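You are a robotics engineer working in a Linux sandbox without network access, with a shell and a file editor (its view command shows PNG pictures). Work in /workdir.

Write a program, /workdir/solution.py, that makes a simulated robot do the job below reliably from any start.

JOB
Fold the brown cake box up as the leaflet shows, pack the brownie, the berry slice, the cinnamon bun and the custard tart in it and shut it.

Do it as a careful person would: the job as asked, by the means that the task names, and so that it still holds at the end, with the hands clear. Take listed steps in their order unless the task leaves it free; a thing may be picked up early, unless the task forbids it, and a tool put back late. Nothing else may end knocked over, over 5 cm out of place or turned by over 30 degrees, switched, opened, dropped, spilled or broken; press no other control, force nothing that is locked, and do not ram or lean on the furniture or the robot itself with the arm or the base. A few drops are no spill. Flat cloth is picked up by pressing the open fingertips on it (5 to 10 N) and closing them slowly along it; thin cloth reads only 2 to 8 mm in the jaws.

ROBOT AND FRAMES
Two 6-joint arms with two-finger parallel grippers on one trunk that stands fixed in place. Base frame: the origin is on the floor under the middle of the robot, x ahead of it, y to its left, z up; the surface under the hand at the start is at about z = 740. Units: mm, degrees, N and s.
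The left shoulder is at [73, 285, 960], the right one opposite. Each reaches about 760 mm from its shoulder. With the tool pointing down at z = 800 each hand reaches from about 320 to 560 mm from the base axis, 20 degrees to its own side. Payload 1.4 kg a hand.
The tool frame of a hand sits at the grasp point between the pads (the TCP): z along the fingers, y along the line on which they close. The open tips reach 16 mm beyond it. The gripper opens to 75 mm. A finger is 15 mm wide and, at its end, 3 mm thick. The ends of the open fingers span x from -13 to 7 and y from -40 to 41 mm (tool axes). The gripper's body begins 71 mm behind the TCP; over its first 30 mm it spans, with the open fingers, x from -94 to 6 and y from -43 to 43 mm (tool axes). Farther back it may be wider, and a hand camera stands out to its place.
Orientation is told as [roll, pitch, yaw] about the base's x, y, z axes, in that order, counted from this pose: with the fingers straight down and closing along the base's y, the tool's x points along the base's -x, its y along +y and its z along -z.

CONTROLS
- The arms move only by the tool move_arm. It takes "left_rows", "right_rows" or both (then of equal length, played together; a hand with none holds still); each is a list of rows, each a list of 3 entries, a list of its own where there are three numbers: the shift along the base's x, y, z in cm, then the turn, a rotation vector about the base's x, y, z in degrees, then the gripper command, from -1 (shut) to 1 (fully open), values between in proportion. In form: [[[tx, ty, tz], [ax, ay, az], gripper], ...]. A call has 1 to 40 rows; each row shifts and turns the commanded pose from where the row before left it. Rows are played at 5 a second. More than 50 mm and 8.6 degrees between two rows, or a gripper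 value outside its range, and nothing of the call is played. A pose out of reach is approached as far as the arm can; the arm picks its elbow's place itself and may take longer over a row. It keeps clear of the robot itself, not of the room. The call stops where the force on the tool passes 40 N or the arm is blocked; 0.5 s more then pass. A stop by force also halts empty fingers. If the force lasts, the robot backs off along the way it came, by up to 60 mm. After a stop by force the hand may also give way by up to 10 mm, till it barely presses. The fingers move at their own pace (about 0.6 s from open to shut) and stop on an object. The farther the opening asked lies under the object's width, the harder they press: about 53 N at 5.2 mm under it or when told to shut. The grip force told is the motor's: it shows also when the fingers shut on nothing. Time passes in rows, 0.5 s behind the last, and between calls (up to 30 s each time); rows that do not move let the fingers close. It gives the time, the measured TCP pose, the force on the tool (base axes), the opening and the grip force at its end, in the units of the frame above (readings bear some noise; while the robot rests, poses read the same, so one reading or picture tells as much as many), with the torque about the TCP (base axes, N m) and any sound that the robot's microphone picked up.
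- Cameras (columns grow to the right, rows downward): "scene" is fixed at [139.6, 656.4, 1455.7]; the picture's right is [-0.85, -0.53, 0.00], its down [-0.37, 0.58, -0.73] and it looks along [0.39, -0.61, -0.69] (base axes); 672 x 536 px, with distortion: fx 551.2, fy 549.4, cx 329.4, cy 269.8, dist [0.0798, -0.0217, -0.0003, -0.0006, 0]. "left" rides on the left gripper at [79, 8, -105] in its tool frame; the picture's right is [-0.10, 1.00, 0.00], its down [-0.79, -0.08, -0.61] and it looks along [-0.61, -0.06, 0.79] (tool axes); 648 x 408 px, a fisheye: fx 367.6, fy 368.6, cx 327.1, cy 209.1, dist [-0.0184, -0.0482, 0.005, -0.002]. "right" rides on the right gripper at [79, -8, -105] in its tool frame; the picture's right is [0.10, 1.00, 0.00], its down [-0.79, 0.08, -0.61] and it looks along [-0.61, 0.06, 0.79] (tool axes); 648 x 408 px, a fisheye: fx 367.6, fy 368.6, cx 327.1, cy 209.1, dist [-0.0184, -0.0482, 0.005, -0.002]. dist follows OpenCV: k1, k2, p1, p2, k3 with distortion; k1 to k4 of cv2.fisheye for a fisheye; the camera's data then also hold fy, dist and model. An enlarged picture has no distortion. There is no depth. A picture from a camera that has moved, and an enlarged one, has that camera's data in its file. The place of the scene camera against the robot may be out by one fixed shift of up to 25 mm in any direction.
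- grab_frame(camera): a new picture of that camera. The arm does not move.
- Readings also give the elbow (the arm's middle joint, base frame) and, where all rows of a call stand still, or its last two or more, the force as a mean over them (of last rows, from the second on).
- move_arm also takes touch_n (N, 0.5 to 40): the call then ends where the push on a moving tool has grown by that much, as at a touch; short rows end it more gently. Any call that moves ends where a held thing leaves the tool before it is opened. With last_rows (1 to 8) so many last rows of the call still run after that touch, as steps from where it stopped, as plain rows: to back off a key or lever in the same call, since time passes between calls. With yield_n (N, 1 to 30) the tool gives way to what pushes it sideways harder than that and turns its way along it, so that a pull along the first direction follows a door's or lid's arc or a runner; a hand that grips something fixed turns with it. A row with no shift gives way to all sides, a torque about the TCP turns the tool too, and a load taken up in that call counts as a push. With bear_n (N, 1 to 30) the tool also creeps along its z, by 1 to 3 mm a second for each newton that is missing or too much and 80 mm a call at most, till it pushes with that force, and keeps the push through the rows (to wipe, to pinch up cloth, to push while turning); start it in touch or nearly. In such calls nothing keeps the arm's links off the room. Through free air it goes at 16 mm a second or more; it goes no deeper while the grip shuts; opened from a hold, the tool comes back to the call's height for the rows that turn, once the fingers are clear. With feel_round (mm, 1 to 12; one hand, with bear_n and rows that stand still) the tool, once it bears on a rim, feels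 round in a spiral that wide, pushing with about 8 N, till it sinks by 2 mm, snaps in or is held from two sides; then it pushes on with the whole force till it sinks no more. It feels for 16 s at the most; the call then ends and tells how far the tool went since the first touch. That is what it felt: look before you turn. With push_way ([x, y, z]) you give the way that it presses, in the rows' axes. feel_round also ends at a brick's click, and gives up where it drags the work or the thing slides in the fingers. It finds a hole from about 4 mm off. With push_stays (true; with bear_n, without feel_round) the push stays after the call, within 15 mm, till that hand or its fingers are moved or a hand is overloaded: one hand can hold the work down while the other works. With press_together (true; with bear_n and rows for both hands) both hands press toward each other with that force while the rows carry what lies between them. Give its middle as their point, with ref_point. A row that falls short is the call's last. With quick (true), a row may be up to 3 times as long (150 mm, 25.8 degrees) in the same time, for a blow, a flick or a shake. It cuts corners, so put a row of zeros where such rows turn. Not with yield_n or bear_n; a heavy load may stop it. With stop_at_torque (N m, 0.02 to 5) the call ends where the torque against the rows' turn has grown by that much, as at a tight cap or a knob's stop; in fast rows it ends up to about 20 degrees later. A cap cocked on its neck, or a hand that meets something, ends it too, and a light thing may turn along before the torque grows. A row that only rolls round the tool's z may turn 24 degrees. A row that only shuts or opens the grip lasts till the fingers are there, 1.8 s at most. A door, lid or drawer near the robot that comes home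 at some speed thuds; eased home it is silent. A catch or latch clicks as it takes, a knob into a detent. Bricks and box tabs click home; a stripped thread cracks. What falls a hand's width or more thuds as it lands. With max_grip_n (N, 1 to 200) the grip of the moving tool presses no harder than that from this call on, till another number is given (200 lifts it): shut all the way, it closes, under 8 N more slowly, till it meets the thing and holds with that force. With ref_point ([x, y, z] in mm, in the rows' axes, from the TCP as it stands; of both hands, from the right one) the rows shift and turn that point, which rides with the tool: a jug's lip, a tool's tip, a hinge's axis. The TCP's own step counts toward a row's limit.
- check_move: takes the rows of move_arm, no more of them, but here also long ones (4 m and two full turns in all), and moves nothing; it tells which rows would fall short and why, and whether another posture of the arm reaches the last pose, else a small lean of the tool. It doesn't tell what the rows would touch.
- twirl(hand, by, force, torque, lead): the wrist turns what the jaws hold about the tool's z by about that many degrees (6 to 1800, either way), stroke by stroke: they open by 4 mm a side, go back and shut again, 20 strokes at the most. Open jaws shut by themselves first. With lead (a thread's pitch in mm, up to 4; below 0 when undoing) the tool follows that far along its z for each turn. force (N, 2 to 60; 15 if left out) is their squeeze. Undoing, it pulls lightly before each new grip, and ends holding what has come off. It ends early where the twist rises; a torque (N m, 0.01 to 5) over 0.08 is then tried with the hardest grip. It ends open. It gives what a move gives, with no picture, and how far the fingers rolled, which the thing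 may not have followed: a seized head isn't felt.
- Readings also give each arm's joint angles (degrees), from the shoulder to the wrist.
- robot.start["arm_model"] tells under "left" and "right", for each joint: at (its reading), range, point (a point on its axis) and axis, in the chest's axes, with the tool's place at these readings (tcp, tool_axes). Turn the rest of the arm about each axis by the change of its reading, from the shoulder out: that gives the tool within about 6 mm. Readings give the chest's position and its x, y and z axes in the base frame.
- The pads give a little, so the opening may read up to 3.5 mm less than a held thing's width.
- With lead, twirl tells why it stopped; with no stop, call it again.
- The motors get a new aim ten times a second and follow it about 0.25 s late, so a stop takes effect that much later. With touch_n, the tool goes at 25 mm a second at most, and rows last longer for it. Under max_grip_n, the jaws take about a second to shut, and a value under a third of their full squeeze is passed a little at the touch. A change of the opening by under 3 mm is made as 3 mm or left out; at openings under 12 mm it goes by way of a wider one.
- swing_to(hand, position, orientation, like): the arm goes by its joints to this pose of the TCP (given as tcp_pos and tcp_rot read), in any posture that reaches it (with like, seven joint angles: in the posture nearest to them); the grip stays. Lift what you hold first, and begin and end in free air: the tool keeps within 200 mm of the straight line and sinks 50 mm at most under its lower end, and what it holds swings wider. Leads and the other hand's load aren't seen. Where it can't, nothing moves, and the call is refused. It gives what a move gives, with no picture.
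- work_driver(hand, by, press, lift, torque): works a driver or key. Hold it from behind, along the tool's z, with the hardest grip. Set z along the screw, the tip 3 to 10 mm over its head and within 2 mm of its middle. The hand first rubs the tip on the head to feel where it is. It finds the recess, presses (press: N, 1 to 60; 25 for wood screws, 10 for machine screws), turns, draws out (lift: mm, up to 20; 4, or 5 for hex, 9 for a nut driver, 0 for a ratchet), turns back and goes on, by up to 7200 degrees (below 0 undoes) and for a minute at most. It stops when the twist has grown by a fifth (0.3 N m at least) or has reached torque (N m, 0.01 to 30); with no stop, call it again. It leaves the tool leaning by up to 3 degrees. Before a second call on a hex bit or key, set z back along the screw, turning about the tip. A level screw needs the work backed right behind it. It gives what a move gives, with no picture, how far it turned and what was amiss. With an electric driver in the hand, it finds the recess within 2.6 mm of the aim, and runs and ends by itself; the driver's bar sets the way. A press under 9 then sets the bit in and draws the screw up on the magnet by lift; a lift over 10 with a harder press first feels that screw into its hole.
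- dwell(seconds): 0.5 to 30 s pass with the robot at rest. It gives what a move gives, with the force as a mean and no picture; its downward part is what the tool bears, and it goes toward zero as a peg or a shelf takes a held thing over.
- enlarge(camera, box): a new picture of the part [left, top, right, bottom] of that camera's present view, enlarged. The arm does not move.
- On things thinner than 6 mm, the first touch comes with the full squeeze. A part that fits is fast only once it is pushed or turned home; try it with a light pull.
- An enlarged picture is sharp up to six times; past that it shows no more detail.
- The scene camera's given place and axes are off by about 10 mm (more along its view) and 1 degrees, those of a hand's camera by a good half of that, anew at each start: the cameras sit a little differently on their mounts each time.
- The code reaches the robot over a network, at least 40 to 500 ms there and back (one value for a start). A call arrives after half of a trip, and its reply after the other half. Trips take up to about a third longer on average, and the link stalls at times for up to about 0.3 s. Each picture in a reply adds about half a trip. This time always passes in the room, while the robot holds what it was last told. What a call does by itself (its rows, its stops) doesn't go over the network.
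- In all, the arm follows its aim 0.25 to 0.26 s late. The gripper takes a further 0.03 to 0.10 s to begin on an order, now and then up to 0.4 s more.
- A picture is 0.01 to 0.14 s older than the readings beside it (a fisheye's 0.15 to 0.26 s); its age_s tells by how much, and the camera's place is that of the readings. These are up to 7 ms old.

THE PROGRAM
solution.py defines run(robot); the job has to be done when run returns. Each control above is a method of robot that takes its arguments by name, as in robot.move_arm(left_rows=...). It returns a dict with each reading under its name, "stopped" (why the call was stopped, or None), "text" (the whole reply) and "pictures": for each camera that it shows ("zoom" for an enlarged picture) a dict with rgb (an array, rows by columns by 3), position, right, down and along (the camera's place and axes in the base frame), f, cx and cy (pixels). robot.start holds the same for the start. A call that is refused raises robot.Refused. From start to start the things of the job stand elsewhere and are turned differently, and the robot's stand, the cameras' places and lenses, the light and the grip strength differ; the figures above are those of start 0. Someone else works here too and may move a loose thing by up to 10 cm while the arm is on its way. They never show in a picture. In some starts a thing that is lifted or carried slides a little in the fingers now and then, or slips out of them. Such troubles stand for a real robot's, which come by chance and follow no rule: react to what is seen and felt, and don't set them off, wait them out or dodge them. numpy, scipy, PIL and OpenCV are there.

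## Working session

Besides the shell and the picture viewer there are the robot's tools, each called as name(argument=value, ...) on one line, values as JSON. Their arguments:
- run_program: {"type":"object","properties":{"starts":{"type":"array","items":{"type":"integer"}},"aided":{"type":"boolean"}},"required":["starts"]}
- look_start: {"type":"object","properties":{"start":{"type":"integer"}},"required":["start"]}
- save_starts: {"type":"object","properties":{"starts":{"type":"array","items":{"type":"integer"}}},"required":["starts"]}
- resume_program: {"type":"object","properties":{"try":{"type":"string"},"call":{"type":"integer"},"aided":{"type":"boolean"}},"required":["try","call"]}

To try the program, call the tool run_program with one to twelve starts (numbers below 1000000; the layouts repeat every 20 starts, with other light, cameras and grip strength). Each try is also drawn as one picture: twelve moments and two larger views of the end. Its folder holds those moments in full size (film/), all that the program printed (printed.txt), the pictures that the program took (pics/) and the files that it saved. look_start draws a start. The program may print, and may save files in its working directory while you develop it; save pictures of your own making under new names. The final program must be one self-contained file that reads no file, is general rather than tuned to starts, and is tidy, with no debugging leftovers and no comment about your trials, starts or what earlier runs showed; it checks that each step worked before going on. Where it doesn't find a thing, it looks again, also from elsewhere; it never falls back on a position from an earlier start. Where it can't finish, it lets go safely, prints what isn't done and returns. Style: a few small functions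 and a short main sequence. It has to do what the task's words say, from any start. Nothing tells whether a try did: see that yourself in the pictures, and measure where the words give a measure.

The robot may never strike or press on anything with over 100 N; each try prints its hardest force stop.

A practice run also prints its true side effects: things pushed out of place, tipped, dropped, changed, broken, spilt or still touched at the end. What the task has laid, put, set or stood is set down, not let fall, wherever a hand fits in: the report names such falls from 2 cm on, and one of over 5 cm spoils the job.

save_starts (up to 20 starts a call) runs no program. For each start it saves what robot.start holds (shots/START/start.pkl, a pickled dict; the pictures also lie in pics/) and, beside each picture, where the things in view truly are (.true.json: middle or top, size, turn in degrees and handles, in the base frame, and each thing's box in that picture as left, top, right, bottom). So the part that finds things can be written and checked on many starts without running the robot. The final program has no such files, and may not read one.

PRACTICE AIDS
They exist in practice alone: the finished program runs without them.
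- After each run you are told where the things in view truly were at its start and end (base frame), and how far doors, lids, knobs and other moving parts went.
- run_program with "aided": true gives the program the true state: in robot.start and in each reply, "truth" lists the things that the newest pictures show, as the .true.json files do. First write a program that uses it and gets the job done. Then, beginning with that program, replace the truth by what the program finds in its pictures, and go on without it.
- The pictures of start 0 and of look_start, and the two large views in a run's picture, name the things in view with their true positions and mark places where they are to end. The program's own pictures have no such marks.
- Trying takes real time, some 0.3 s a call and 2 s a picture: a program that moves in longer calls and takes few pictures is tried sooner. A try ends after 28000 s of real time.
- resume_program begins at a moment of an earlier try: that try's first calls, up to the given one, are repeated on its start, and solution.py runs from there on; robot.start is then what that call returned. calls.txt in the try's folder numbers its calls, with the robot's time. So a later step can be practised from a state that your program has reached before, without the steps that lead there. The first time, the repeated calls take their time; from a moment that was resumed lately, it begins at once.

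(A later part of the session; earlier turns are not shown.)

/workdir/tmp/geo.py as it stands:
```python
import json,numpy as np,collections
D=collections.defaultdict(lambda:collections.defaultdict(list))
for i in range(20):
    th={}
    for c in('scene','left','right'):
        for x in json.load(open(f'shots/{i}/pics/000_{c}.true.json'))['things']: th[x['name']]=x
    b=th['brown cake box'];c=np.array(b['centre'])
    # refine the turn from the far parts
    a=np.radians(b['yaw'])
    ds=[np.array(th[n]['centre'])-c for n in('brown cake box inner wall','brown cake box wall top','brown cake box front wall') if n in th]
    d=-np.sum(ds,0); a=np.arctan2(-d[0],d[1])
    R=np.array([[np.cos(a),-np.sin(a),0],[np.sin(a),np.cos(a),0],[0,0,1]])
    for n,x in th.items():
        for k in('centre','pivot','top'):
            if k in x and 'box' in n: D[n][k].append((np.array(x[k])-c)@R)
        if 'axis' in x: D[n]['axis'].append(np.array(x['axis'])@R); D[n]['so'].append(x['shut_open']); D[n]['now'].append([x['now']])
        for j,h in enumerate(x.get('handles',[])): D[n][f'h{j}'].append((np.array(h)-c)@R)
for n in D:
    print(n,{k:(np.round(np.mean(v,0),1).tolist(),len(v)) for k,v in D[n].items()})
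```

```bash
cd /workdir/d2; cat geo.py arm.py blank.py
```

```text
import re

import cv2
import numpy as np
from scipy.spatial.transform import Rotation

X, Y, Z = np.eye(3)
DOWN = np.diag([-1.0, 1.0, -1.0])
inv = np.linalg.inv


def unit(v):
    return np.asarray(v, float) / (np.linalg.norm(v, axis=-1, keepdims=True) + 1e-12)


def pose(p=(0, 0, 0), R=np.eye(3)):
    T = np.eye(4)
    T[:3, :3], T[:3, 3] = R, p
    return T


def rot(axis, deg):
    return cv2.Rodrigues(unit(axis) * np.radians(deg))[0]


def hinge(at, axis, deg):
    """The motion that turns things about a line."""
    R = rot(axis, deg)
    return pose(np.asarray(at, float) - R @ at, R)


def twist(x):
    """The small motion given by a shift (mm) and a rotation vector (degrees)."""
    return pose(x[:3], cv2.Rodrigues(np.radians(x[3:6]))[0])


def untwist(T):
    return np.r_[T[:3, 3], Rotation.from_matrix(T[:3, :3]).as_rotvec(degrees=True)]


def apply(T, P):
    return np.asarray(P, float) @ T[:3, :3].T + T[:3, 3]


def camera_pose(pic):
    return pose(pic['position'], np.column_stack([pic['right'], pic['down'], pic['along']]))


def project(pic, P):
    """Pixels of points given in the camera's axes."""
    k, r = pic['dist'], np.hypot(P[..., 0], P[..., 1]) + 1e-9
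    if pic['model'] == 'fisheye':
        t = np.minimum(np.arctan2(r, P[..., 2]), 1.3)
        d = t * (1 + k[0] * t**2 + k[1] * t**4 + k[2] * t**6 + k[3] * t**8)
    else:
        t = r / np.maximum(P[..., 2], r / 1.3)
        d = t * (1 + k[0] * t**2 + k[1] * t**4 + k[4] * t**6)
    return P[..., :2] * (d / r)[..., None] * [pic['f'], pic['fy']] + [pic['cx'], pic['cy']]


def rays(pic, uv):
    """Unit rays, in the camera's axes, through these pixels."""
    t = np.linspace(0, 1.28 if pic['model'] == 'fisheye' else 0.9, 300)
    reach = (project(pic, np.c_[np.sin(t), 0 * t, np.cos(t)])[:, 0] - pic['cx']) / pic['f']
    xy = (np.asarray(uv, float) - [pic['cx'], pic['cy']]) / [pic['f'], pic['fy']]
    r = np.linalg.norm(xy, axis=-1, keepdims=True) + 1e-9
    a = np.interp(r, np.maximum.accumulate(reach), t)
    return np.concatenate([xy / r * np.sin(a), np.cos(a)], -1)


def sample(img, uv):
    uv = np.asarray(uv, np.float32)
    flat = uv.reshape(len(uv), -1, 2)
    out = cv2.remap(img, flat[..., 0], flat[..., 1], cv2.INTER_LINEAR, borderMode=cv2.BORDER_REPLICATE)
    return out.reshape(uv.shape[:-1] + img.shape[2:])


def along(line, step):
    """Evenly spaced points on a polyline, and its direction at each."""
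    pts, ways = [], []
    for a, b in zip(line[:-1], line[1:]):
        n = max(1, round(np.linalg.norm(b - a) / step))
        pts += [a + (b - a) * (i + 0.5) / n for i in range(n)]
        ways += [unit(b - a)] * n
    return np.array(pts), np.array(ways)


def image_normals(pic, P, ways):
    uv = project(pic, P)
    t = project(pic, P + 0.1 * ways) - uv
    return uv, t[:, ::-1] * [1, -1] / (np.linalg.norm(t, axis=1, keepdims=True) + 1e-12)


def best_step(response, s):
    """Place and height of the peak in each row, where nearer peaks count for more."""
    i = np.argmax((response * (1 - 0.4 * np.abs(s) / s[-1]))[:, 1:-1], axis=1) + 1
    a, b, c = (response[np.arange(len(i)), i + k] for k in (-1, 0, 1))
    return s[i] + np.clip((a - c) / np.minimum(2 * (a - 2 * b + c), -1e-6), -1, 1), b


# ---------------------------------------------------------------- the arms

SIDE = {'left': 1, 'right': -1}
OTHER = {'left': 'right', 'right': 'left'}
LOW, HIGH = np.array([-148, -88, 2, -88, 2, -118.0]), np.array([173, 118, 175, 88, 178, 118.0])
STIFFNESS = np.array([4000, 6000, 6000, 350, 330, 200.0])  # N mm a degree
UPPER, FORE, CRANK, WRIST = 264.0, 245.0, 60.0, 74.0
TCP = np.array([44.0, 0, 166.3])


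def chain(hand, q):
    """The tool's pose, and a point and the axis of each joint."""
    s, q = SIDE[hand], np.radians(q)
    e = np.array([np.cos(q[0]), -s * np.sin(q[0]), 0])
    n, foot = np.array([-e[1], e[0], 0]), np.array([60.0, 300.0 * s, 960.0])
    upper, fore, crank, d, up = (np.sin(a) * e + np.cos(a) * Z for a in (q[1], q[1] + q[2], q[1] + q[2] - np.pi / 2, q[1:4].sum(), q[1:4].sum() - np.pi / 2))
    shoulder = foot + 20 * e
    elbow = shoulder + UPPER * upper
    wrist = elbow + FORE * fore + CRANK * crank
    centre, b = wrist + WRIST * d, s * (q[4] - np.pi / 2)
    z = np.cos(b) * d + np.sin(b) * n
    y0 = np.cos(b) * n - np.sin(b) * d
    y, x = np.cos(q[5]) * y0 - s * np.sin(q[5]) * up, -np.cos(q[5]) * up - s * np.sin(q[5]) * y0
    R = np.column_stack([x, y, z])
    return pose(centre + R @ TCP, R), np.array([foot, shoulder, elbow, wrist, centre, centre]), np.array([-s * Z, n, n, n, s * up, -s * z])


def fk(hand, q):
    return chain(hand, q)[0]


def ik(hand, T):
    """The joint angles for a pose of the tool; NaN where it is out of reach."""
    s, R = SIDE[hand], T[:3, :3]
    w = T[:3, 3] - R @ TCP - [60, 300 * s, 960]
    turn = np.arctan2(w[1], w[0])
    e, n = np.array([np.cos(turn), np.sin(turn), 0]), np.array([-np.sin(turn), np.cos(turn), 0])
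    pitch, b = np.arctan2(-R[2, 2], R[:, 2] @ e), np.arcsin(np.clip(R[:, 2] @ n, -1, 1))
    pitch += 2 * np.pi * (pitch < -2)
    d, up = np.cos(pitch) * e - np.sin(pitch) * Z, np.sin(pitch) * e + np.cos(pitch) * Z
    r, h = (w - WRIST * d) @ e - 20, w[2] - WRIST * d[2]
    far, fore = np.hypot(r, h), np.hypot(FORE, CRANK)
    if not 30 < far < UPPER + fore - 1:
        return np.full(6, np.nan)
    a1 = np.arctan2(h, r) + np.arccos((UPPER**2 + far**2 - fore**2) / (2 * UPPER * far))
    a2 = np.arctan2(h - UPPER * np.sin(a1), r - UPPER * np.cos(a1)) - np.arctan2(CRANK, FORE)
    roll = np.arctan2(R[:, 1] @ up, R[:, 1] @ (np.cos(b) * n - np.sin(b) * d))
    return np.degrees([-s * turn, np.pi / 2 - a1, a1 - a2, pitch + a2, np.pi / 2 + s * b, -s * roll])


def torques(hand, q, force, at):
    """Joint torques (N mm) for a force at a point of the tool."""
    T, points, axes = chain(hand, q)
    return np.cross(axes, apply(T, at) - points) @ force


def hand_balls(hand, width):
    """Balls (x, y, z, radius) that cover the gripper, in the tool's frame."""
    finger = np.array([[0, 1.5, 12, 5], [-6, 2.5, 0, 9], [-8, 4, -18, 12], [-6, 9, -40, 14], [-30, 7, -38, 13], [-8, 11, -60, 16], [-38, 10, -60, 15], [-70, 8, -64, 14]])
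    half = np.vstack([finger + [0, width / 2, 0, 0], [[x, 28, -88, 24] for x in (-12, -45, -78)]])
    middle = [[-44, 0, z, 33] for z in (-115, -145, -170)] + [[-88, 0, -115, 22], [79, 8 * SIDE[hand], -108, 22], [45, 0, -125, 12], [12, 0, -135, 12]]
    return np.vstack([half, half * [1, -1, 1, 1], middle])


def balls(hand, q, width):
    """Balls that cover the gripper and the arm, in the base frame."""
    T, (_, shoulder, elbow, wrist, centre, _), axes = chain(hand, q)
    b, up = hand_balls(hand, width), SIDE[hand] * axes[4]
    b[:, :3] = apply(T, b[:, :3])
    links = [centre + 45 * up, (centre + wrist) / 2 + 25 * up, *np.linspace(wrist, elbow, 6), *np.linspace(elbow, shoulder, 5)[1:4]]
    return np.vstack([b, np.c_[links, [36, 34, 40] + [42] * 8]])


def gap(a, b):
    return (np.linalg.norm(a[:, None, :3] - b[None, :, :3], axis=2) - a[:, None, 3] - b[None, :, 3]).min()


def chest_gap(b):
    beyond = np.maximum(0, np.maximum([-100, -440, 780] - b[:-3, :3], b[:-3, :3] - [160, 440, 838]))
    return (np.linalg.norm(beyond, axis=1) - b[:-3, 3]).min()


def margin(q):
    """Degrees to the nearest end of a joint's range."""
    return np.nan_to_num(np.minimum(q - LOW, HIGH - q).min(), nan=-99)


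# ---------------------------------------------------------------- the box
# The box's frame lies on the table under the middle of its floor: x toward the right side, y toward the lid.

CARD = 3.0


def blank_panels():
    """name: (parent, a point of the crease, the crease's axis, outline) on the flat blank."""
    def both(*half):
        return list(half) + [(-u, v) for u, v in half[::-1]]

    panels = {'floor': (None, None, None, both((86.5, -91.5), (86.5, 91.5))),
              'front': ('floor', (0, -91.5), -X, both((87.9, -142.5), (87.9, -91.5))),
              'rim': ('front', (0, -142.5), -X, both((83.7, -149.5), (83.7, -142.5))),
              'inner': ('rim', (0, -149.5), -X, both((80.9, -197.1), (83.5, -149.5))),
              'back': ('floor', (0, 91.5), X, both((86.6, 91.5), (86.6, 142.8))),
              'lid': ('back', (0, 142.8), X, both((82.8, 142.8), (82.8, 315.8))),
              'tuck': ('lid', (0, 315.8), X, both((77.3, 315.8), (65.9, 358.5)))}
    ear = [(90, 88.3), (135.8, 88.3), (135.8, 127.3), (125.4, 147), (90, 147)]
    wing = [(82.3, 148.9), (91.7, 151), (100.7, 156.6), (108.6, 166.7), (125.5, 196.6), (125.5, 292.4), (82.3, 309.1)]
    for s in (-1, 1):
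        def mirror(outline, t=1):
            return [(s * u, t * v) for u, v in outline][::s * t]

        side = mirror([(86.5, -88.3), (137.7, -88.3), (137.7, 88.3), (86.5, 88.3)])
        panels['side', s] = ('floor', (s * 86.5, 0), -s * Y, side)
        panels['ear', s, -1] = (('side', s), (0, -88.3), -X, mirror(ear, -1))
        panels['ear', s, 1] = (('side', s), (0, 88.3), X, mirror(ear))
        panels['wing', s] = ('lid', (s * 82.3, 0), -s * Y, mirror(wing))
        panels['tab', s] = ('inner', (0, -197.1), -X, mirror([(32.1, -199.9), (63.3, -199.9), (64.8, -197.1), (30.2, -197.1)]))
    return panels


PANELS = blank_panels()


def folded(angles):
    """For each panel the motion that takes it from the flat blank to its place at these crease angles."""
    places = {}
    for name, (parent, at, axis, _) in PANELS.items():
        places[name] = places[parent] @ hinge([*at, CARD / 2], axis, angles.get(name, 0)) if parent else np.eye(4)
    return places


def panel_shape(outline):
    """A panel's bounding planes, and points and directions along its edges."""
    o = np.array(outline + outline[:1], float)
    out = np.array([unit([b[1] - a[1], a[0] - b[0], 0]) for a, b in zip(o, o[1:])])
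    planes = np.vstack([np.c_[out, -(out[:, :2] * o[:-1]).sum(1)], [[0, 0, 1, -CARD]], [[0, 0, -1, 0]] * (9 - len(o))])
    edges = [along(np.c_[o, np.full(len(o), z)], 7) for z in (0, CARD)]
    return planes, np.vstack([e[0] for e in edges]), np.vstack([e[1] for e in edges])


SHAPES = {name: panel_shape(panel[3]) for name, panel in PANELS.items()}
EDGE_OWNER = np.concatenate([[i] * len(shape[1]) for i, shape in enumerate(SHAPES.values())])
EDGE_POINTS, EDGE_WAYS = (np.vstack([shape[k] for shape in SHAPES.values()]) for k in (1, 2))


def cast(places, directions):
    """Distance to the first card that each ray from the origin meets, and that card's normal."""
    planes = np.array([SHAPES[name][0] @ inv(T) for name, T in places.items()], np.float32)
    slope = np.einsum('nk,pfk->npf', directions.astype(np.float32), planes[..., :3])
    t = -planes[..., 3] / np.where(np.abs(slope) < 1e-9, 1e-9, slope)
    entries = np.where(slope < 0, t, -np.inf)
    near = entries.max(2)
    near[(near > np.where(slope < 0, np.inf, t).min(2)) | (near < 0)] = np.inf
    n, first = np.arange(len(near)), near.argmin(1)
    return near[n, first], planes[first, entries[n, first].argmax(1), :3]


def edge_points(places, which=slice(None)):
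    T = np.array(list(places.values()))[EDGE_OWNER[which]]
    return np.einsum('nij,nj->ni', T[:, :3, :3], EDGE_POINTS[which]) + T[:, :3, 3], np.einsum('nij,nj->ni', T[:, :3, :3], EDGE_WAYS[which])


def family(name):
    """A panel and all that hang on it."""
    return [name] + [n for child, panel in PANELS.items() if panel[0] == name for n in family(child)]


def owned_by(names):
    return np.isin(EDGE_OWNER, [list(PANELS).index(name) for name in names])


def visible_edges(pic, places):
    """The edge points that show in a picture: index, pixel, normal, and whether they lie on the box's outline."""
    P, ways = edge_points(places)
    uv, n = image_normals(pic, P, ways)
    rows, cols = pic['rgb'].shape[:2]
    i = np.flatnonzero((uv > 3).all(1) & (uv < [cols - 4, rows - 4]).all(1) & (P[:, 2] > 0.35 * np.linalg.norm(P, axis=1)))
    i = i[pic['clear'][uv[i, 1].astype(int), uv[i, 0].astype(int)]]
    far = np.linalg.norm(P[i], axis=1)
    i = i[cast(places, P[i] / far[:, None])[0] > far - 0.7]
    if not len(i):
        return i, uv[i], n[i], i > 0
    (da, na), (db, nb) = (cast(places, rays(pic, uv[i] + s * n[i])) for s in (0.7, -0.7))
    wide = [np.isinf(cast(places, rays(pic, uv[i] + s * n[i]))[0]) for s in (4, -4)]
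    outline = (np.isinf(da) & wide[0] & np.isfinite(db)) | (np.isinf(db) & wide[1] & np.isfinite(da))
    n[i[np.isinf(db)]] *= -1
    inside = np.isfinite(da + db) & ~wide[0] & ~wide[1] & (np.abs(np.minimum(da, 1e6) - np.minimum(db, 1e6)) > 8)
    keep = outline | inside
    return i[keep], uv[i[keep]], n[i[keep]], outline[keep]
```

```bash
cd /workdir/d2; cat eye.py belief.py rig.py
```

```text
# ---------------------------------------------------------------- seeing

FINGER = [np.array([[6, 22.3, -46], [6.3, 17.8, -36], [5.3, 7.75, -9], [6.4, 2.8, 14]]), np.array([[6.5, 2, 15.3], [6.5, 0.8, 15.3]]),
          np.array([[4.5, 0, 16], [-5, 0, 16], [-18, 0.1, 2], [-37.3, 1.3, -20]])]


def prepare(pic):
    """Adds a picture's brightness and its brownness."""
    rgb = cv2.GaussianBlur(pic['rgb'].astype(np.float32), (0, 0), 0.8)
    pic['grey'], pic['brown'] = rgb.mean(2), rgb[..., 0] - rgb[..., 2]
    pic['clear'] = np.ones(rgb.shape[:2], bool)
    return pic


def finger_outline(width):
    parts = [along(line, step) for line, step in zip(FINGER, (3, 0.3, 2.5))]
    P, ways = np.vstack([p[0] for p in parts]) + [0, width / 2, 0], np.vstack([p[1] for p in parts])
    return np.vstack([P, P * [1, -1, 1]]), np.vstack([-ways, ways * [1, -1, 1]])


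def solve(residuals, x, information, rounds=2, soft=1.0):
    """Robust Gauss-Newton steps on residuals(x), with x expected near zero; gives x and its information."""
    for _ in range(rounds):
        r = residuals(x)
        J = np.column_stack([(residuals(x + d) - r) * 100 for d in np.eye(len(x)) / 100])
        step = np.zeros(len(x))
        for _ in range(6):
            w = 1 / (1 + ((r + J @ step) / soft)**2)
            H = J.T * w @ J * GRAIN / soft**2 + information
            step = -np.linalg.solve(H, J.T @ (w * r) * GRAIN / soft**2 + information @ x)
        x = x + step
    return x, H


GRAIN = 0.3


def camera_in_hand(pic, mount, width):
    """Where the camera truly sits in the tool's frame, from the fingers' outline; and the share of it that was found."""
    P, ways = finger_outline(width)

    def seen(x):
        T = inv(mount @ twist(x))
        return image_normals(pic, apply(T, P), ways @ T[:3, :3].T)

    n = seen(np.zeros(6))[1]
    shifts = np.stack(np.meshgrid(*[np.arange(-21, 22, 1.5)] * 3), -1).reshape(-1, 3)
    uv, light = project(pic, apply(inv(mount), P[::2]) - shifts[:, None]), np.log(cv2.GaussianBlur(pic['grey'], (0, 0), 1.5) + 10)
    contrast = np.clip(sample(light, uv + 3 * n[::2]) - sample(light, uv - 3 * n[::2]), -0.5, 0.5).sum(1)
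    x = np.r_[shifts[contrast.argmax()], 0, 0, 0]
    for reach in (6, 4, 3):
        (uv, n), s = seen(x), np.arange(-reach - 1, reach + 2.0)
        profile = sample(pic['grey'], uv[:, None] + s[:, None] * n[:, None])
        offset, height = best_step(profile[:, 2:] - profile[:, :-2], s[1:-1])
        goal, good = uv + offset[:, None] * n, height > 8
        x, _ = solve(lambda x: ((seen(x)[0] - goal) * n).sum(1)[good], x, np.diag(1 / np.array([8, 8, 8, 0.4, 0.4, 0.4])**2), soft=reach / 10)
    return mount @ twist(x), np.mean(good & (np.abs(((seen(x)[0] - goal) * n).sum(1)) < 0.7))


def hide_gripper(pic, mount, width):
    """Marks the part of a hand camera's picture that its own gripper covers."""
    covered = np.zeros(pic['grey'].shape, np.uint8)
    finger = np.vstack([FINGER[0], FINGER[2], [[-80, 0, -68], [7, 0, -72], [7, 25, -72], [7, 25, -58]]]) + [0, width / 2, 0]
    palm = np.array([[x, y, z] for x, z in ((9, -66), (9, -100), (-90, -70)) for y in np.linspace(-45, 45, 7)])
    for part in (finger, finger * [1, -1, 1], palm):
        cv2.fillConvexPoly(covered, cv2.convexHull(project(pic, apply(inv(mount), part)).astype(np.int32)), 1)
    pic['clear'] = cv2.dilate(covered, np.ones((7, 7), np.uint8)) == 0


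def find_edges(pic, places, reach, skip):
    """Looks across each of the box's expected edges for the real one: index, pixel found, normal; and how many were sought."""
    i, uv, n, outline = visible_edges(pic, places)
    use = (outline | (reach <= 12)) & ~owned_by(skip)[i]
    i, uv, n, outline = i[use], uv[use], n[use], outline[use]
    if not len(i):
        return i, uv, n, 0
    s = np.arange(-reach - 3, reach + 4.0)
    at = uv[:, None] + s[:, None] * n[:, None]
    grey, brown = (sum(sample(pic[k], at + d * n[:, None, ::-1] * [1, -1]) for d in (-1.5, 0, 1.5)) / 3 for k in ('grey', 'brown'))
    tint, before, after = brown / (grey + 10), slice(0, -6), slice(6, None)
    drop = (brown[:, 2:-4] - brown[:, 4:-2]) * (tint[:, before] > 0.25) * (tint[:, after] < 0.25) * (grey[:, after] > 0.5 * grey[:, before])
    change = np.abs(grey[:, 2:-4] - grey[:, 4:-2]) * (tint[:, before] > 0.25) * (tint[:, after] > 0.25)
    offset, height = best_step(np.where(outline[:, None], drop, change), s[3:-3])
    goal = uv + offset[:, None] * n
    good = (height > 5) & (sample(pic['clear'].astype(np.float32), goal)[:] > 0.9)
    return i[good], goal[good], n[good], len(i)


# ---------------------------------------------------------------- what is known

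CREASES = [name for name in PANELS if name != 'floor' and name[0] != 'tab']
SLACK = np.array([1.3, 1.3, 1.3, 0.3, 0.3, 0.3])
TABLE = 740.0


class Belief:
    """One Gaussian over the errors of the arms and the scene camera, the box's place and its crease angles."""

    def __init__(self):
        spreads = {'box': [150, 150, 4, 0.2, 0.2, 30], 'scene': [15, 15, 15, 1, 1, 1], **{name: [0.05] for name in CREASES}}
        for hand in SIDE:
            spreads[hand], spreads[hand, 'slack'] = [1, 1, 1, 2, 2, 2, 5, 5, 3], SLACK
        ends = np.cumsum([len(s) for s in spreads.values()])
        self.at = {name: np.arange(end - len(s), end) for (name, s), end in zip(spreads.items(), ends)}
        self.mean, self.cov = np.zeros(ends[-1]), np.diag(np.concatenate(list(spreads.values()))**2)
        self.mean[self.at['box'][:3]] = 380, 120, TABLE

    def box(self, m=None):
        return twist((self.mean if m is None else m)[self.at['box']])

    def angles(self, m=None):
        return {name: (self.mean if m is None else m)[self.at[name][0]] for name in CREASES}

    def spread(self, name):
        return np.sqrt(np.diag(self.cov)[self.at[name]])

    def error(self, hand, q):
        """The matrix that gives, from the mean, how far the tool truly lies from its reading at these joint angles."""
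        T, points, axes = chain(hand, q)
        A = np.zeros((6, len(self.mean)))
        shift = np.vstack([np.radians(np.cross(axes, T[:3, 3] - points)), np.eye(3)])
        A[:, self.at[hand]] = np.hstack([shift @ T[:3, :3], np.vstack([axes, np.zeros((3, 3))]) @ T[:3, :3]]).T
        A[:, self.at[hand, 'slack']] = np.eye(6)
        return A

    def loosen(self, name, spread, keep=1.0):
        i = self.at[name]
        self.mean[i] *= keep
        self.cov[i] *= keep
        self.cov[:, i] *= keep
        self.cov[i, i] += np.square(spread)

    def expect(self, crease, angle, spread):
        self.loosen(crease, spread, keep=0)
        self.mean[self.at[crease]] = angle

    def places(self, m, camera):
        T = inv(camera(m)) @ self.box(m)
        return {name: T @ place for name, place in folded(self.angles(m)).items()}

    def fit(self, pic, camera, start, reaches, skip=()):
        """Fits the box's edges to a picture; camera(mean) is its pose. Gives mean, covariance, edges matched and sought."""
        x, H = start - self.mean, inv(self.cov)
        for reach in reaches:
            i, goal, n, sought = find_edges(pic, self.places(self.mean + x, camera), reach, skip)

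            def residuals(x):
                return ((project(pic, edge_points(self.places(self.mean + x, camera), i)[0]) - goal) * n).sum(1)

            if len(i) < 10:
                return self.mean, self.cov, 0, max(sought, 1)
            x, H = solve(residuals, x, inv(self.cov), rounds=1, soft=max(reach / 5, 0.7))
        return self.mean + x, inv(H), int((np.abs(residuals(x)) < 1.2).sum()), sought

    def search(self, pic, camera, span):
        """The mean with the box shifted and turned to where its outline best parts brown from not brown."""
        places, view = self.places(self.mean, camera), inv(camera(self.mean))
        P, ways = edge_points(places, slice(None, None, 9))
        P = np.vstack([P + s * unit(np.cross(ways, P)) for s in (-11, 11)])
        card = np.isfinite(cast(places, unit(P))[0])
        P, weight = apply(inv(places['floor']), P), np.where(card, 1 / card.sum(), -0.7 / (~card).sum())
        tint = pic['brown'] / (pic['grey'] + 10)
        score = np.where(pic['clear'], np.where((tint > 0.25) & (tint < 0.9), 1, -1), 0).astype(np.float32)
        score = np.pad(cv2.GaussianBlur(score, (0, 0), 3), 1)
        shifts = np.stack(np.meshgrid(*[np.arange(-span, span + 1, 10.0)] * 2, [0]), -1).reshape(-1, 3)
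        best = (-np.inf, None)
        for turn in range(-48, 49, 4):
            m = self.mean.copy()
            m[self.at['box'][5]] += turn
            fits = sample(score, project(pic, apply(view, apply(self.box(m), P) + shifts[:, None])) + 1) @ weight
            m[self.at['box'][:3]] += shifts[fits.argmax()]
            best = max(best, (fits.max(), m), key=lambda b: b[0])
        return best[1]

    def scan(self, pic, camera, mean, crease, angles):
        """Of these angles of a crease, the one that best explains what is brown and how it is shaded."""
        options = [self.places(np.where(np.arange(len(mean)) == self.at[crease][0], a, mean), camera) for a in angles]
        uv = np.vstack([project(pic, edge_points(places, owned_by(family(crease)))[0]) for places in options[::3]])
        swept = cv2.fillConvexPoly(np.zeros(pic['grey'].shape, np.uint8), cv2.convexHull(uv.astype(np.int32)), 1)
        rows, cols = np.nonzero(cv2.dilate(swept, np.ones((9, 9), np.uint8)) & pic['clear'])
        if len(rows) < 200:
            return mean[self.at[crease][0]]
        rows, cols = np.random.default_rng(0).permutation(np.c_[rows, cols])[:2500].T
        sight, light = rays(pic, np.c_[cols, rows]), np.log(pic['grey'][rows, cols] + 10)
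        brown, costs = pic['brown'][rows, cols] > 0.25 * (pic['grey'][rows, cols] + 10), []
        for places in options:
            far, normal = cast(places, sight)
            card, face = np.isfinite(far), np.round(normal @ [5, 11, 17])
            shades = [light[card & brown & (face == f)] for f in np.unique(face[card & brown])]
            costs.append((card != brown).sum() + sum(np.minimum(np.abs(s - np.median(s)), 0.4).sum() * 2 for s in shades))
        return angles[np.argmin(costs)]


# ---------------------------------------------------------------- the robot

TIP = np.array([0, 0, 16.0])


class Trouble(Exception):
    """A step did not work."""


class Rig:
    """The robot, moved by where its hands truly are."""

    def __init__(self, robot):
        self.robot, self.last, self.belief = robot, robot.start, Belief()
        self.command = {hand: self.reading(hand) for hand in SIDE}
        self.opening = {hand: 75.0 for hand in SIDE}
        self.told = {hand: inv(self.reading(hand)) @ camera_pose(robot.start['pictures'][hand]) for hand in SIDE}
        self.mount, self.looked_from = {}, dict(self.command)

    def reading(self, hand):
        return pose(self.last[hand + '_tcp_pos'], Rotation.from_euler('xyz', self.last[hand + '_tcp_rot'], degrees=True).as_matrix() @ DOWN)

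    def joints(self, hand):
        return np.delete(np.array(self.last[hand + '_joint angles'], float), 2)

    def width(self, hand):
        return min(75.0, self.last[hand + '_width'])

    def tool(self, hand):
        """Where the tool truly is."""
        return self.reading(hand) @ twist(self.belief.error(hand, self.joints(hand)) @ self.belief.mean)

    def joints_for(self, hand, T):
        q = ik(hand, T)
        for _ in range(2):
            if np.isnan(q[0]):
                raise Trouble(f'the {hand} hand cannot reach {T[:3, 3].round()}')
            q = ik(hand, T @ inv(twist(self.belief.error(hand, q) @ self.belief.mean)))
        if np.isnan(q[0]):
            raise Trouble(f'the {hand} hand cannot reach {T[:3, 3].round()}')
        return q

    def aim(self, hand, T, force=None, at=TIP):
        """The pose to command so that the soft arm comes to T, pushing with that force at that point of the tool."""
        q = self.joints_for(hand, T)
        return fk(hand, q if force is None else q + torques(hand, q, force, at) / STIFFNESS)

    def steps(self, hand, way, step, turn):
        """Divides a list of (commanded pose, opening) into rows' worth."""
        steps, last = [], self.command[hand]
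        for T, opening in way:
            shift, spin = T[:3, 3] - last[:3, 3], untwist(T @ inv(last))[3:]
            n = int(max(np.linalg.norm(shift) / step, np.linalg.norm(spin) / turn)) + 1
            steps += [(pose(last[:3, 3] + shift * i / n, twist(np.r_[0, 0, 0, spin * i / n])[:3, :3] @ last[:3, :3]), opening) for i in range(1, n + 1)]
            last = T
        return steps

    def row(self, hand, T, opening):
        shift, spin = T[:3, 3] - self.command[hand][:3, 3], untwist(T @ inv(self.command[hand]))[3:]
        self.command[hand], self.opening[hand] = T, opening
        return [(shift / 10).tolist(), spin.tolist(), float(np.clip(opening / 37.5 - 1, -1, 1))]

    def play(self, ways, step=40, turn=8, wait=0, **options):
        """Moves one hand or both along their ways; false if that was stopped."""
        while ways:
            steps = {hand: self.steps(hand, way, step, turn) for hand, way in ways.items()}
            count = max(map(len, steps.values())) + wait
            steps = {hand: s + s[-1:] * (count - len(s)) for hand, s in steps.items()}
            self.last = self.robot.move_arm(**{hand + '_rows': [self.row(hand, *s) for s in steps[hand][:40]] for hand in steps}, **options)
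            note(self, ways)
            played, stopped = 40, self.last['stopped']
            if stopped:
                self.command.update({hand: self.reading(hand) for hand in ways})
                if 'left the tool' not in str(stopped):
                    return False
                played = int(re.search(r'stopped in row (\d+)', self.last['text'])[1]) - 1
            ways, wait = {hand: s[played:] for hand, s in steps.items() if s[played:]}, 0
        return True

    def go(self, hand, T, opening=None, force=None, at=TIP, **options):
        return self.play({hand: [(self.aim(hand, T, force, at), self.opening[hand] if opening is None else opening)]}, **options)

    def grip(self, hand, opening, **options):
        return self.play({hand: [(self.command[hand], opening)]}, **options)

    def settle(self, hand, T, within=0.8):
        """Takes up what the joints' friction leaves of a move through free air."""
        for _ in range(4):
            if np.linalg.norm(apply(self.tool(hand), TIP) - apply(T, TIP)) < within:
                break
            q = ik(hand, self.command[hand]) + self.joints_for(hand, T) - ik(hand, self.reading(hand))
            if np.isnan(q[0]) or not self.play({hand: [(fk(hand, q), self.opening[hand])]}):
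                break

    def swing(self, hand, T, opening=None):
        """Goes to a pose by turning all joints evenly."""
        q0, q1 = self.joints(hand), self.joints_for(hand, T)
        n = int(np.abs((q1 - q0) / [4.5, 4.5, 5, 7, 7, 7]).max()) + 1
        return self.play({hand: [(fk(hand, q0 + (q1 - q0) * (i + 1) / n), self.opening[hand] if opening is None else opening) for i in range(n)]}, step=48, turn=8.4)

    def picture(self, name):
        """A new picture, and the function that gives its camera's true pose from the belief's mean."""
        self.last = {**self.last, **self.robot.grab_frame(camera=name)}
        pic = prepare(self.last['pictures'][name])
        if name == 'scene':
            return pic, lambda m: camera_pose(pic) @ twist(m[self.belief.at['scene']])
        if name not in self.mount:
            self.mount[name], share = camera_in_hand(pic, self.told[name], self.width(name))
        hide_gripper(pic, self.mount[name], self.width(name))
        read, error = camera_pose(pic) @ inv(self.told[name]), self.belief.error(name, self.joints(name))
        moved = untwist(inv(self.looked_from[name]) @ read)
        keep = 0.9 * np.exp(-np.linalg.norm(moved / [150, 150, 150, 40, 40, 40]))
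        self.belief.loosen((name, 'slack'), SLACK * np.sqrt(1 - keep**2), keep)
        self.looked_from[name] = read
        return pic, lambda m: read @ twist(error @ m) @ self.mount[name]

    def look(self, name, shifted=2.0, span=0, skip=(), crease=None, angles=range(0, 125, 4)):
        """Brings the belief up to date with a picture of the box, which may have shifted, and have one crease at a new angle."""
        pic, camera = self.picture(name)
        belief = self.belief
        belief.loosen('box', np.array([1, 1, 0, 0, 0, 0.4]) * shifted)
        start = belief.search(pic, camera, span) if span else belief.mean
        reaches = (40, 25, 12, 6, 3) if span or shifted > 4 else (20, 12, 6, 3)
        if crease:
            start, reaches = belief.fit(pic, camera, start, reaches, family(crease))[0].copy(), (10, 6, 3)
            start[belief.at[crease]] = angle = belief.scan(pic, camera, start, crease, angles)
            belief.expect(crease, angle, 5)
        mean, cov, matched, sought = belief.fit(pic, camera, start, reaches, skip)
        good = matched > 25 and matched > 0.5 * sought
        if good:
            belief.mean, belief.cov = mean, cov
        noted(self, name, pic, camera, mean, matched, sought)
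        return good
```

```bash
cd /workdir/d2; cat lib2.py
```

```text
# ---------------------------------------------------------------- tracks

def tool_pose(tips, way, camera):
    """The tool with the middle of its fingertips at a point, pointing this way, its camera toward that side."""
    z = unit(way)
    x = unit(camera - np.dot(camera, z) * z)
    return pose(np.asarray(tips, float) - 16 * z, np.column_stack([x, np.cross(z, x), z]))


def back(T, by):
    return T @ pose(-by * Z)


def room(hand, track, things):
    """The least room, in mm, that the arm has at these (pose, opening); a degree of a joint counts as 3."""
    least = np.inf
    for T, width in track:
        q = ik(hand, T)
        if margin(q) < 0:
            return -99 + margin(q)
        b = balls(hand, q, width)
        body = b[b[:, 3] > 12]
        least = min(least, 3 * margin(q), 2 * (q[2] - 30), chest_gap(b), gap(b, things), (body[:, 2] - body[:, 3]).min() - TABLE + 10)
    return least


def swept(hand, track, spare=35):
    return np.vstack([balls(hand, ik(hand, T), width) for T, width in track]) + [0, 0, 0, spare]


def roll_track(box, angles, name, grasp, most, rest):
    """Comes to a flap, pinches it, turns it about its crease and back to where it will rest, and lets go."""
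    def at(angle):
        return box @ folded({**angles, name: angle})[name] @ grasp

    start = angles[name]
    come = [(back(at(start), 70), 64), (at(start), 64)]
    turn = [(at(a), 0) for a in [*np.linspace(start, most, 13), most, *np.linspace(most, rest, 6)]]
    return come, turn, [(at(rest), 26), (back(at(rest), 70), 26)]


def ear_tracks(box, angles, s, t, most=140):
    for side in (87, 80):
        for lean in (0, 15, -15, 30):
            for c in (-1, 1):
                grasp = tool_pose([s * 120, t * (127 + 3 * c), 1.5], rot(Z, s * t * lean) @ (-s * X), c * t * Y)
                yield (side, lean, c), roll_track(box, {**angles, ('side', s): side}, ('ear', s, t), grasp, most, 88)


def obstacles(rig, but=()):
    """Balls on what stands about, and on the box's raised panels but those named."""
    P = apply(rig.belief.box(), edge_points(folded(rig.belief.angles()))[0])
    P = P[(P[:, 2] > TABLE + 9) & ~owned_by(but)][::2]
    return np.vstack([np.c_[P, np.zeros(len(P))], [[0, 0, 0, 0]]])


def roomiest(hand, options, things, enough=40):
    """Of these (key, parts of a track), the first with enough room, or else that with the most."""
    best = (-np.inf, None)
    for key, parts in options:
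        best = max(best, (room(hand, [k for part in parts for k in part[::3] + part[-1:]], things), key, parts), key=lambda b: b[0])
        if best[0] > enough:
            break
    print('  plan', hand, 'room %.0f' % best[0], best[1])
    if best[0] < 0:
        raise Trouble('no room')
    return best[1:]


def follow(rig, hand, track, force=None, **options):
    if not rig.play({hand: [(rig.aim(hand, T, force), width) for T, width in track]}, **options):
        raise Trouble('stopped')


def rise(rig, hand, height=130):
    T = rig.tool(hand)
    if T[2, 3] < TABLE + height - 20:
        rig.go(hand, pose(Z * (TABLE + height - T[2, 3])) @ T, step=30, max_grip_n=200)


def arrive(rig, hand, T, width):
    """Swings the hand over to a pose, by way of poses high above the box."""
    rise(rig, hand)
    rig.swing(hand, pose(Z * max(0, TABLE + 130 - T[2, 3])) @ T, width)
    follow(rig, hand, [(T, width)], step=25)
    rig.command[hand] = rig.reading(hand)


def park(rig, hand):
    rise(rig, hand)
    rig.swing(hand, pose([330, 430 * SIDE[hand], 930], DOWN))


def pin_tracks(hand, box, spots):
    for lean in (15, 30, 45):
        for spot in spots:
            p = apply(box, [*spot, CARD])
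            out = unit((p - [60, 300 * SIDE[hand], 0]) * [1, 1, 0])
            for turn in (0, 35, -35):
                for roll in (0, 45, -45, 90, -90):
                    T = tool_pose(p + 3 * Z, rot(Z, turn) @ rot(np.cross(out, Z), lean) @ -Z, rot(Z, turn + roll) @ -out)
                    yield (lean, spot, turn, roll), [[(pose(70 * Z) @ T, 0), (T, 0)]]


def push(rig, hand):
    return -np.array(rig.last[hand + '_ft_force'])


def pin(rig, hand, spots, things, force=14):
    """Holds the box down with shut fingers on one of these spots."""
    (high, low), = roomiest(hand, pin_tracks(hand, rig.belief.box(), spots), things)[1]
    arrive(rig, hand, *high)
    follow(rig, hand, [(pose(8 * Z) @ low[0], 0)], step=20)
    rig.settle(hand, pose(8 * Z) @ low[0], 2)
    for _ in range(8):
        pressed = -push(rig, hand)[2]
        if pressed > force - 4:
            break
        rig.go(hand, pose(Z * (rig.tool(hand) - low[0])[2, 3]) @ low[0], force=-min(force, pressed + 10) * Z, step=8)
    print('  pin', apply(inv(rig.belief.box()) @ rig.tool(hand), TIP), push(rig, hand))


def tell(rig, hand, what=''):
    r = rig.last
    print('  ' + what, apply(inv(rig.belief.box()) @ rig.tool(hand), TIP).round(), 'w%.1f/%.0f' % (r[hand + '_width'], r[hand + '_gripper_force']), 'F', (push(rig, hand) @ rig.belief.box()[:3, :3]).round(), tstr())


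def fold_ear(rig, s, t, most=140, press=0):
    name = ('ear', s, t)
    things = obstacles(rig, family(('side', s)))
    key, parts = roomiest('left', ear_tracks(rig.belief.box(), rig.belief.angles(), s, t, most), things, 50)
    arrive(rig, 'left', *parts[0][0])
    rig.look('left', shifted=5)
    come, turn, go = dict(ear_tracks(rig.belief.box(), rig.belief.angles(), s, t, most))[key]
    follow(rig, 'left', come, step=20)
    rig.grip('left', 0, max_grip_n=25, wait=8)
    follow(rig, 'left', turn[:14], -press * Z, step=12, turn=6); tell(rig, 'left', 'most')
    follow(rig, 'left', turn[14:], step=12, turn=8)
    rig.grip('left', go[0][1], max_grip_n=200, wait=2)
    follow(rig, 'left', go, step=20)
    rig.belief.loosen(('side', s), 4)
    rig.belief.expect(name, 85, 10)
    rig.look('left', shifted=10)
    print(bstr(rig.belief), tstr())


def between(A, B, count):
    """Poses from A to B, both lying flat."""
    turn = untwist(B @ inv(A))[5]
    return [pose(A[:3, 3] + f * (B - A)[:3, 3], rot(Z, f * turn) @ A[:3, :3]) for f in np.linspace(0, 1, count)]


def carry_tracks(box, angles, goal, tip=0):
    for lean in (0, 20, -20):
        for s in (s for s in (-1, 1) if angles['side', s] > 55):
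            for v in (25, -25):
                for c in (-1, 1):
                    grasp = folded({('side', s): 86})['side', s] @ tool_pose([s * 112, v, 1.5], rot(Z, lean) @ (-s * X), c * Y)
                    way = [(B @ grasp, 0) for B in between(box, goal, 10)]
                    yield (lean, s, v, c), ([(pose(70 * Z) @ way[0][0], 64), (way[0][0], 64)], way, [(way[-1][0], 40), (pose(70 * Z) @ way[-1][0], 40)],
                                            [(goal @ hinge([0, -91.5, 0], X, a) @ grasp, 0) for a in np.linspace(0, tip, 8)])


def carry(rig, x, y, yaw, tip=0):
    belief = rig.belief
    goal = pose([x, y, belief.box()[2, 3]], rot(Z, yaw))
    key, parts = roomiest('left', carry_tracks(belief.box(), belief.angles(), goal, tip), obstacles(rig, PANELS))
    arrive(rig, 'left', *parts[0][0])
    rig.look('left', shifted=5)
    come, way, go, arc = dict(carry_tracks(belief.box(), belief.angles(), goal, tip))[key]
    follow(rig, 'left', come, step=20)
    rig.grip('left', 0, max_grip_n=30, wait=8); tell(rig, 'left', 'pinch')
    follow(rig, 'left', way, -1.5 * Z, step=15, turn=3, wait=1)
    if tip:
        rig.grip('left', 0, max_grip_n=200, wait=1)
        for part in (arc, arc[::-1]):
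            follow(rig, 'left', part, -4 * Z, step=15, turn=4); tell(rig, 'left', 'tip')
    rig.grip('left', go[0][1], max_grip_n=200, wait=2)
    follow(rig, 'left', go, step=20)
    belief.mean[belief.at['box'][[0, 1, 5]]] = x, y, yaw
    rig.look('left', shifted=8)
    print('carried', bstr(rig.belief), tstr())


class Stance:
    """A hand's way of working in a frame that rides with the box: its fingers close along the frame's x, its camera
    lies toward c * y, and it leans toward the camera. Pad 1 is the one at larger x, pad -1 the other, 0 their middle."""

    def __init__(self, rig, hand, local, c, lean):
        self.rig, self.hand, self.local, self.c, self.lean = rig, hand, local, c, lean

    def frame(self):
        return self.rig.belief.box() @ self.local

    def corner(self, pad, width):
        return np.array([np.interp(self.lean, [-5, 5], [-5, 6.5]), self.c * pad * width / 2, 16])

    def pose(self, point, pad=0, width=0, tilt=0):
        """The tool's pose with that pad's tip at the point, the hand tilted toward smaller x."""
        R = rot(Y, -tilt) @ rot(X, -self.c * self.lean) @ np.column_stack([self.c * Y, self.c * X, -Z])
        return self.frame() @ pose(np.asarray(point, float) - R @ self.corner(pad, width), R)

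    def stop(self, point, pad=0, width=0, tilt=0, force=(0, 0, 0), opening=None):
        aim = self.rig.aim(self.hand, self.pose(point, pad, width, tilt), self.frame()[:3, :3] @ force, self.corner(pad, width))
        return aim, width if opening is None else opening

    def go(self, *stops, **options):
        return self.rig.play({self.hand: stops}, **options)

    def width(self):
        return self.rig.width(self.hand)

    def tip(self, pad=0, more=0):
        return apply(inv(self.frame()) @ self.rig.tool(self.hand), self.corner(pad, self.width() + more))

    def tilt(self):
        across = self.c * self.frame()[:3, :3].T @ self.rig.tool(self.hand)[:3, 1]
        return np.degrees(np.arcsin(across[2]))

    def push(self):
        return push(self.rig, self.hand) @ self.frame()[:3, :3]

    def share(self):
        """How much of the hand's push pad -1 bears, by the torque at the wrist."""
        R, last = self.rig.reading(self.hand)[:3, :3], self.rig.last
        force, moment = np.array(last[self.hand + '_ft_force']) @ R, 1000 * np.array(last[self.hand + '_moment']) @ R
        return 0.5 - self.c * (moment[0] + 16 * force[1]) / min(force[2], -5) / 78


def crease_frame(name, offset=0):
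    """A frame under a flat flap's crease, with x toward its free edge."""
    _, at, axis, _ = PANELS[name]
    return pose(np.array([*at, 0]) + offset * np.abs(axis), np.column_stack([np.cross(Z, axis), -axis, Z]))


def stances(rig, hand, name, offsets, leans, keys):
    for lean in leans:
        for offset in offsets:
            for c in (-1, 1):
                h = Stance(rig, hand, crease_frame(name, offset), c, lean)
                yield (offset, c, lean), [[(h.pose(*key), key[2])] for key in keys]


def choose(rig, hand, name, offsets, leans, keys, things):
    (offset, c, lean), _ = roomiest(hand, stances(rig, hand, name, offsets, leans, keys), things)
    return Stance(rig, hand, crease_frame(name, offset), c, lean)


PRESS, BIAS, GRIP = 24, 2, 12


def bite(h, name, inside, most):
    """One fingertip holds the card down inside a crease; the other pad takes the flap's edge, and the hand tilts."""
    h.go(h.stop([-inside, 0, 16], -1, 75, 0), h.stop([-inside, 0, 6], -1, 75, 0), step=15, max_grip_n=200)
    level, s = 0, ''
    for i in range(16):
        pressed = -h.push()[2]
        if pressed > PRESS - 6:
            s += '%.2f ' % h.share()
            if 0.55 < h.share() < 0.87:
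                break
            level += np.clip(4 * (0.7 - h.share()), -1.3, 1.3)
        h.go(h.stop([-inside, 0, h.tip(-1)[2]], -1, 75, level, -min(PRESS, pressed + 10) * Z), step=8)
    s += 'n%d lv%.1f F%.0f,%.0f t%.1f z%.1f ' % (i, level, *h.push()[::2], h.tilt(), h.tip(-1)[2])
    h.rig.grip(h.hand, 0, max_grip_n=GRIP, wait=4)
    s += 'w%.0f/%.0f sh%.1f a%.0f |' % (h.width(), h.rig.last[h.hand + '_gripper_force'], h.share(), tang(name))
    for tilts in ((level + 2, level + 4, 6, 12, 18, 24), (30, 36), (43, 50)):
        if h.width() > 1.2 and tilts[0] < most:
            at, level = h.tip(-1, 6), tilts[-1]
            h.go(*[h.stop(at, -1, h.width() + 6, tilt, (-BIAS, 0, -PRESS), 0) for tilt in tilts], step=30)
            s += ' %.0f(%.0f,%.0f;%.0f,%.0f)' % (tang(name), h.tip(-1)[0], h.width(), *h.push()[::2])
    held, at = h.width(), h.tip(-1, 6)
    widths = [held, *np.arange(held, 75, 8), 75, 75]
    h.go(*[h.stop(at, -1, w + 6, level, -4 * Z, lag) for w, lag in zip(widths[1:], widths)], h.stop(at + 10 * Z, -1, 81, min(level, 15), opening=75), step=20, max_grip_n=200)
    print(s, 'rest %.0f' % tang(name))
    return held


def lift_flap(rig, name, offsets, reach, most, done):
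    inside = 69 - reach
    keys = [([-inside - 10, 0, 95], -1, 75, 0), ([-inside, 0, 3], -1, 75, -3), ([-inside, 0, 3], -1, 55, most), ([-5, 0, 3], -1, 10, most)]
    h = choose(rig, 'left', name, offsets, (10, 20, 0, -10), keys, obstacles(rig))
    arrive(rig, 'left', h.pose(*keys[0]), 75)
    rig.look(h.hand, shifted=5)
    for _ in range(6):
        held = bite(h, name, inside, most)
        h.go(h.stop(*keys[0]), step=25)
        rig.look(h.hand, shifted=8, skip=family(name))
        if done(held):
            return
    raise Trouble('flap')


def roll_front(rig):
    keys = [([x, 0, z], -1, w, tilt) for x, z, w, tilt in (
        (128, 70, 0, -30), (122, 7, 0, -35), (92, 7, 0, -35), (70, 22, 0, -35), (45, 52, 0, -30), (12, 78, 0, -25), (-12, 80, 14, -25), (-30, 68, 36, -25),
        (-36, 54, 41, -18), (-34, 36, 37, -8), (-24, 22, 27, 0), (-11, 16, 14, 0))]
    h = choose(rig, 'right', 'front', (0, -20, -40), (0, 10, -10, 20, -20, 30), keys, obstacles(rig, [('ear', s, -1) for s in (-1, 1)] + family('front')))
    arm = swept('right', [(h.pose(*key), key[2]) for key in keys[5:]])
    pin(rig, 'left', [(u, 118) for u in (0, 40, -40)], np.vstack([obstacles(rig), arm]))
    arrive(rig, 'right', h.pose(*keys[0]), 0)
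    rig.look('right', shifted=5, skip=family('front'))
    for k in keys[1:]:
        ok = h.go(h.stop(*k), step=10, turn=4); tell(rig, 'right', '')
        if not ok:
            return
    rig.grip('right', 0, max_grip_n=30, wait=5); tell(rig, 'right', 'pinch')
    h.go(h.stop([-3, 0, 18], 0, 45), h.stop([-3, 0, 110], 0, 45), step=15, max_grip_n=200); tell(rig, 'right', 'free')
    for name in ('front', 'rim', 'inner', ('side', 1), ('side', -1), ('ear', 1, -1), ('ear', -1, -1)):
        rig.belief.expect(name, 90, 2)
    rig.look('right')
```

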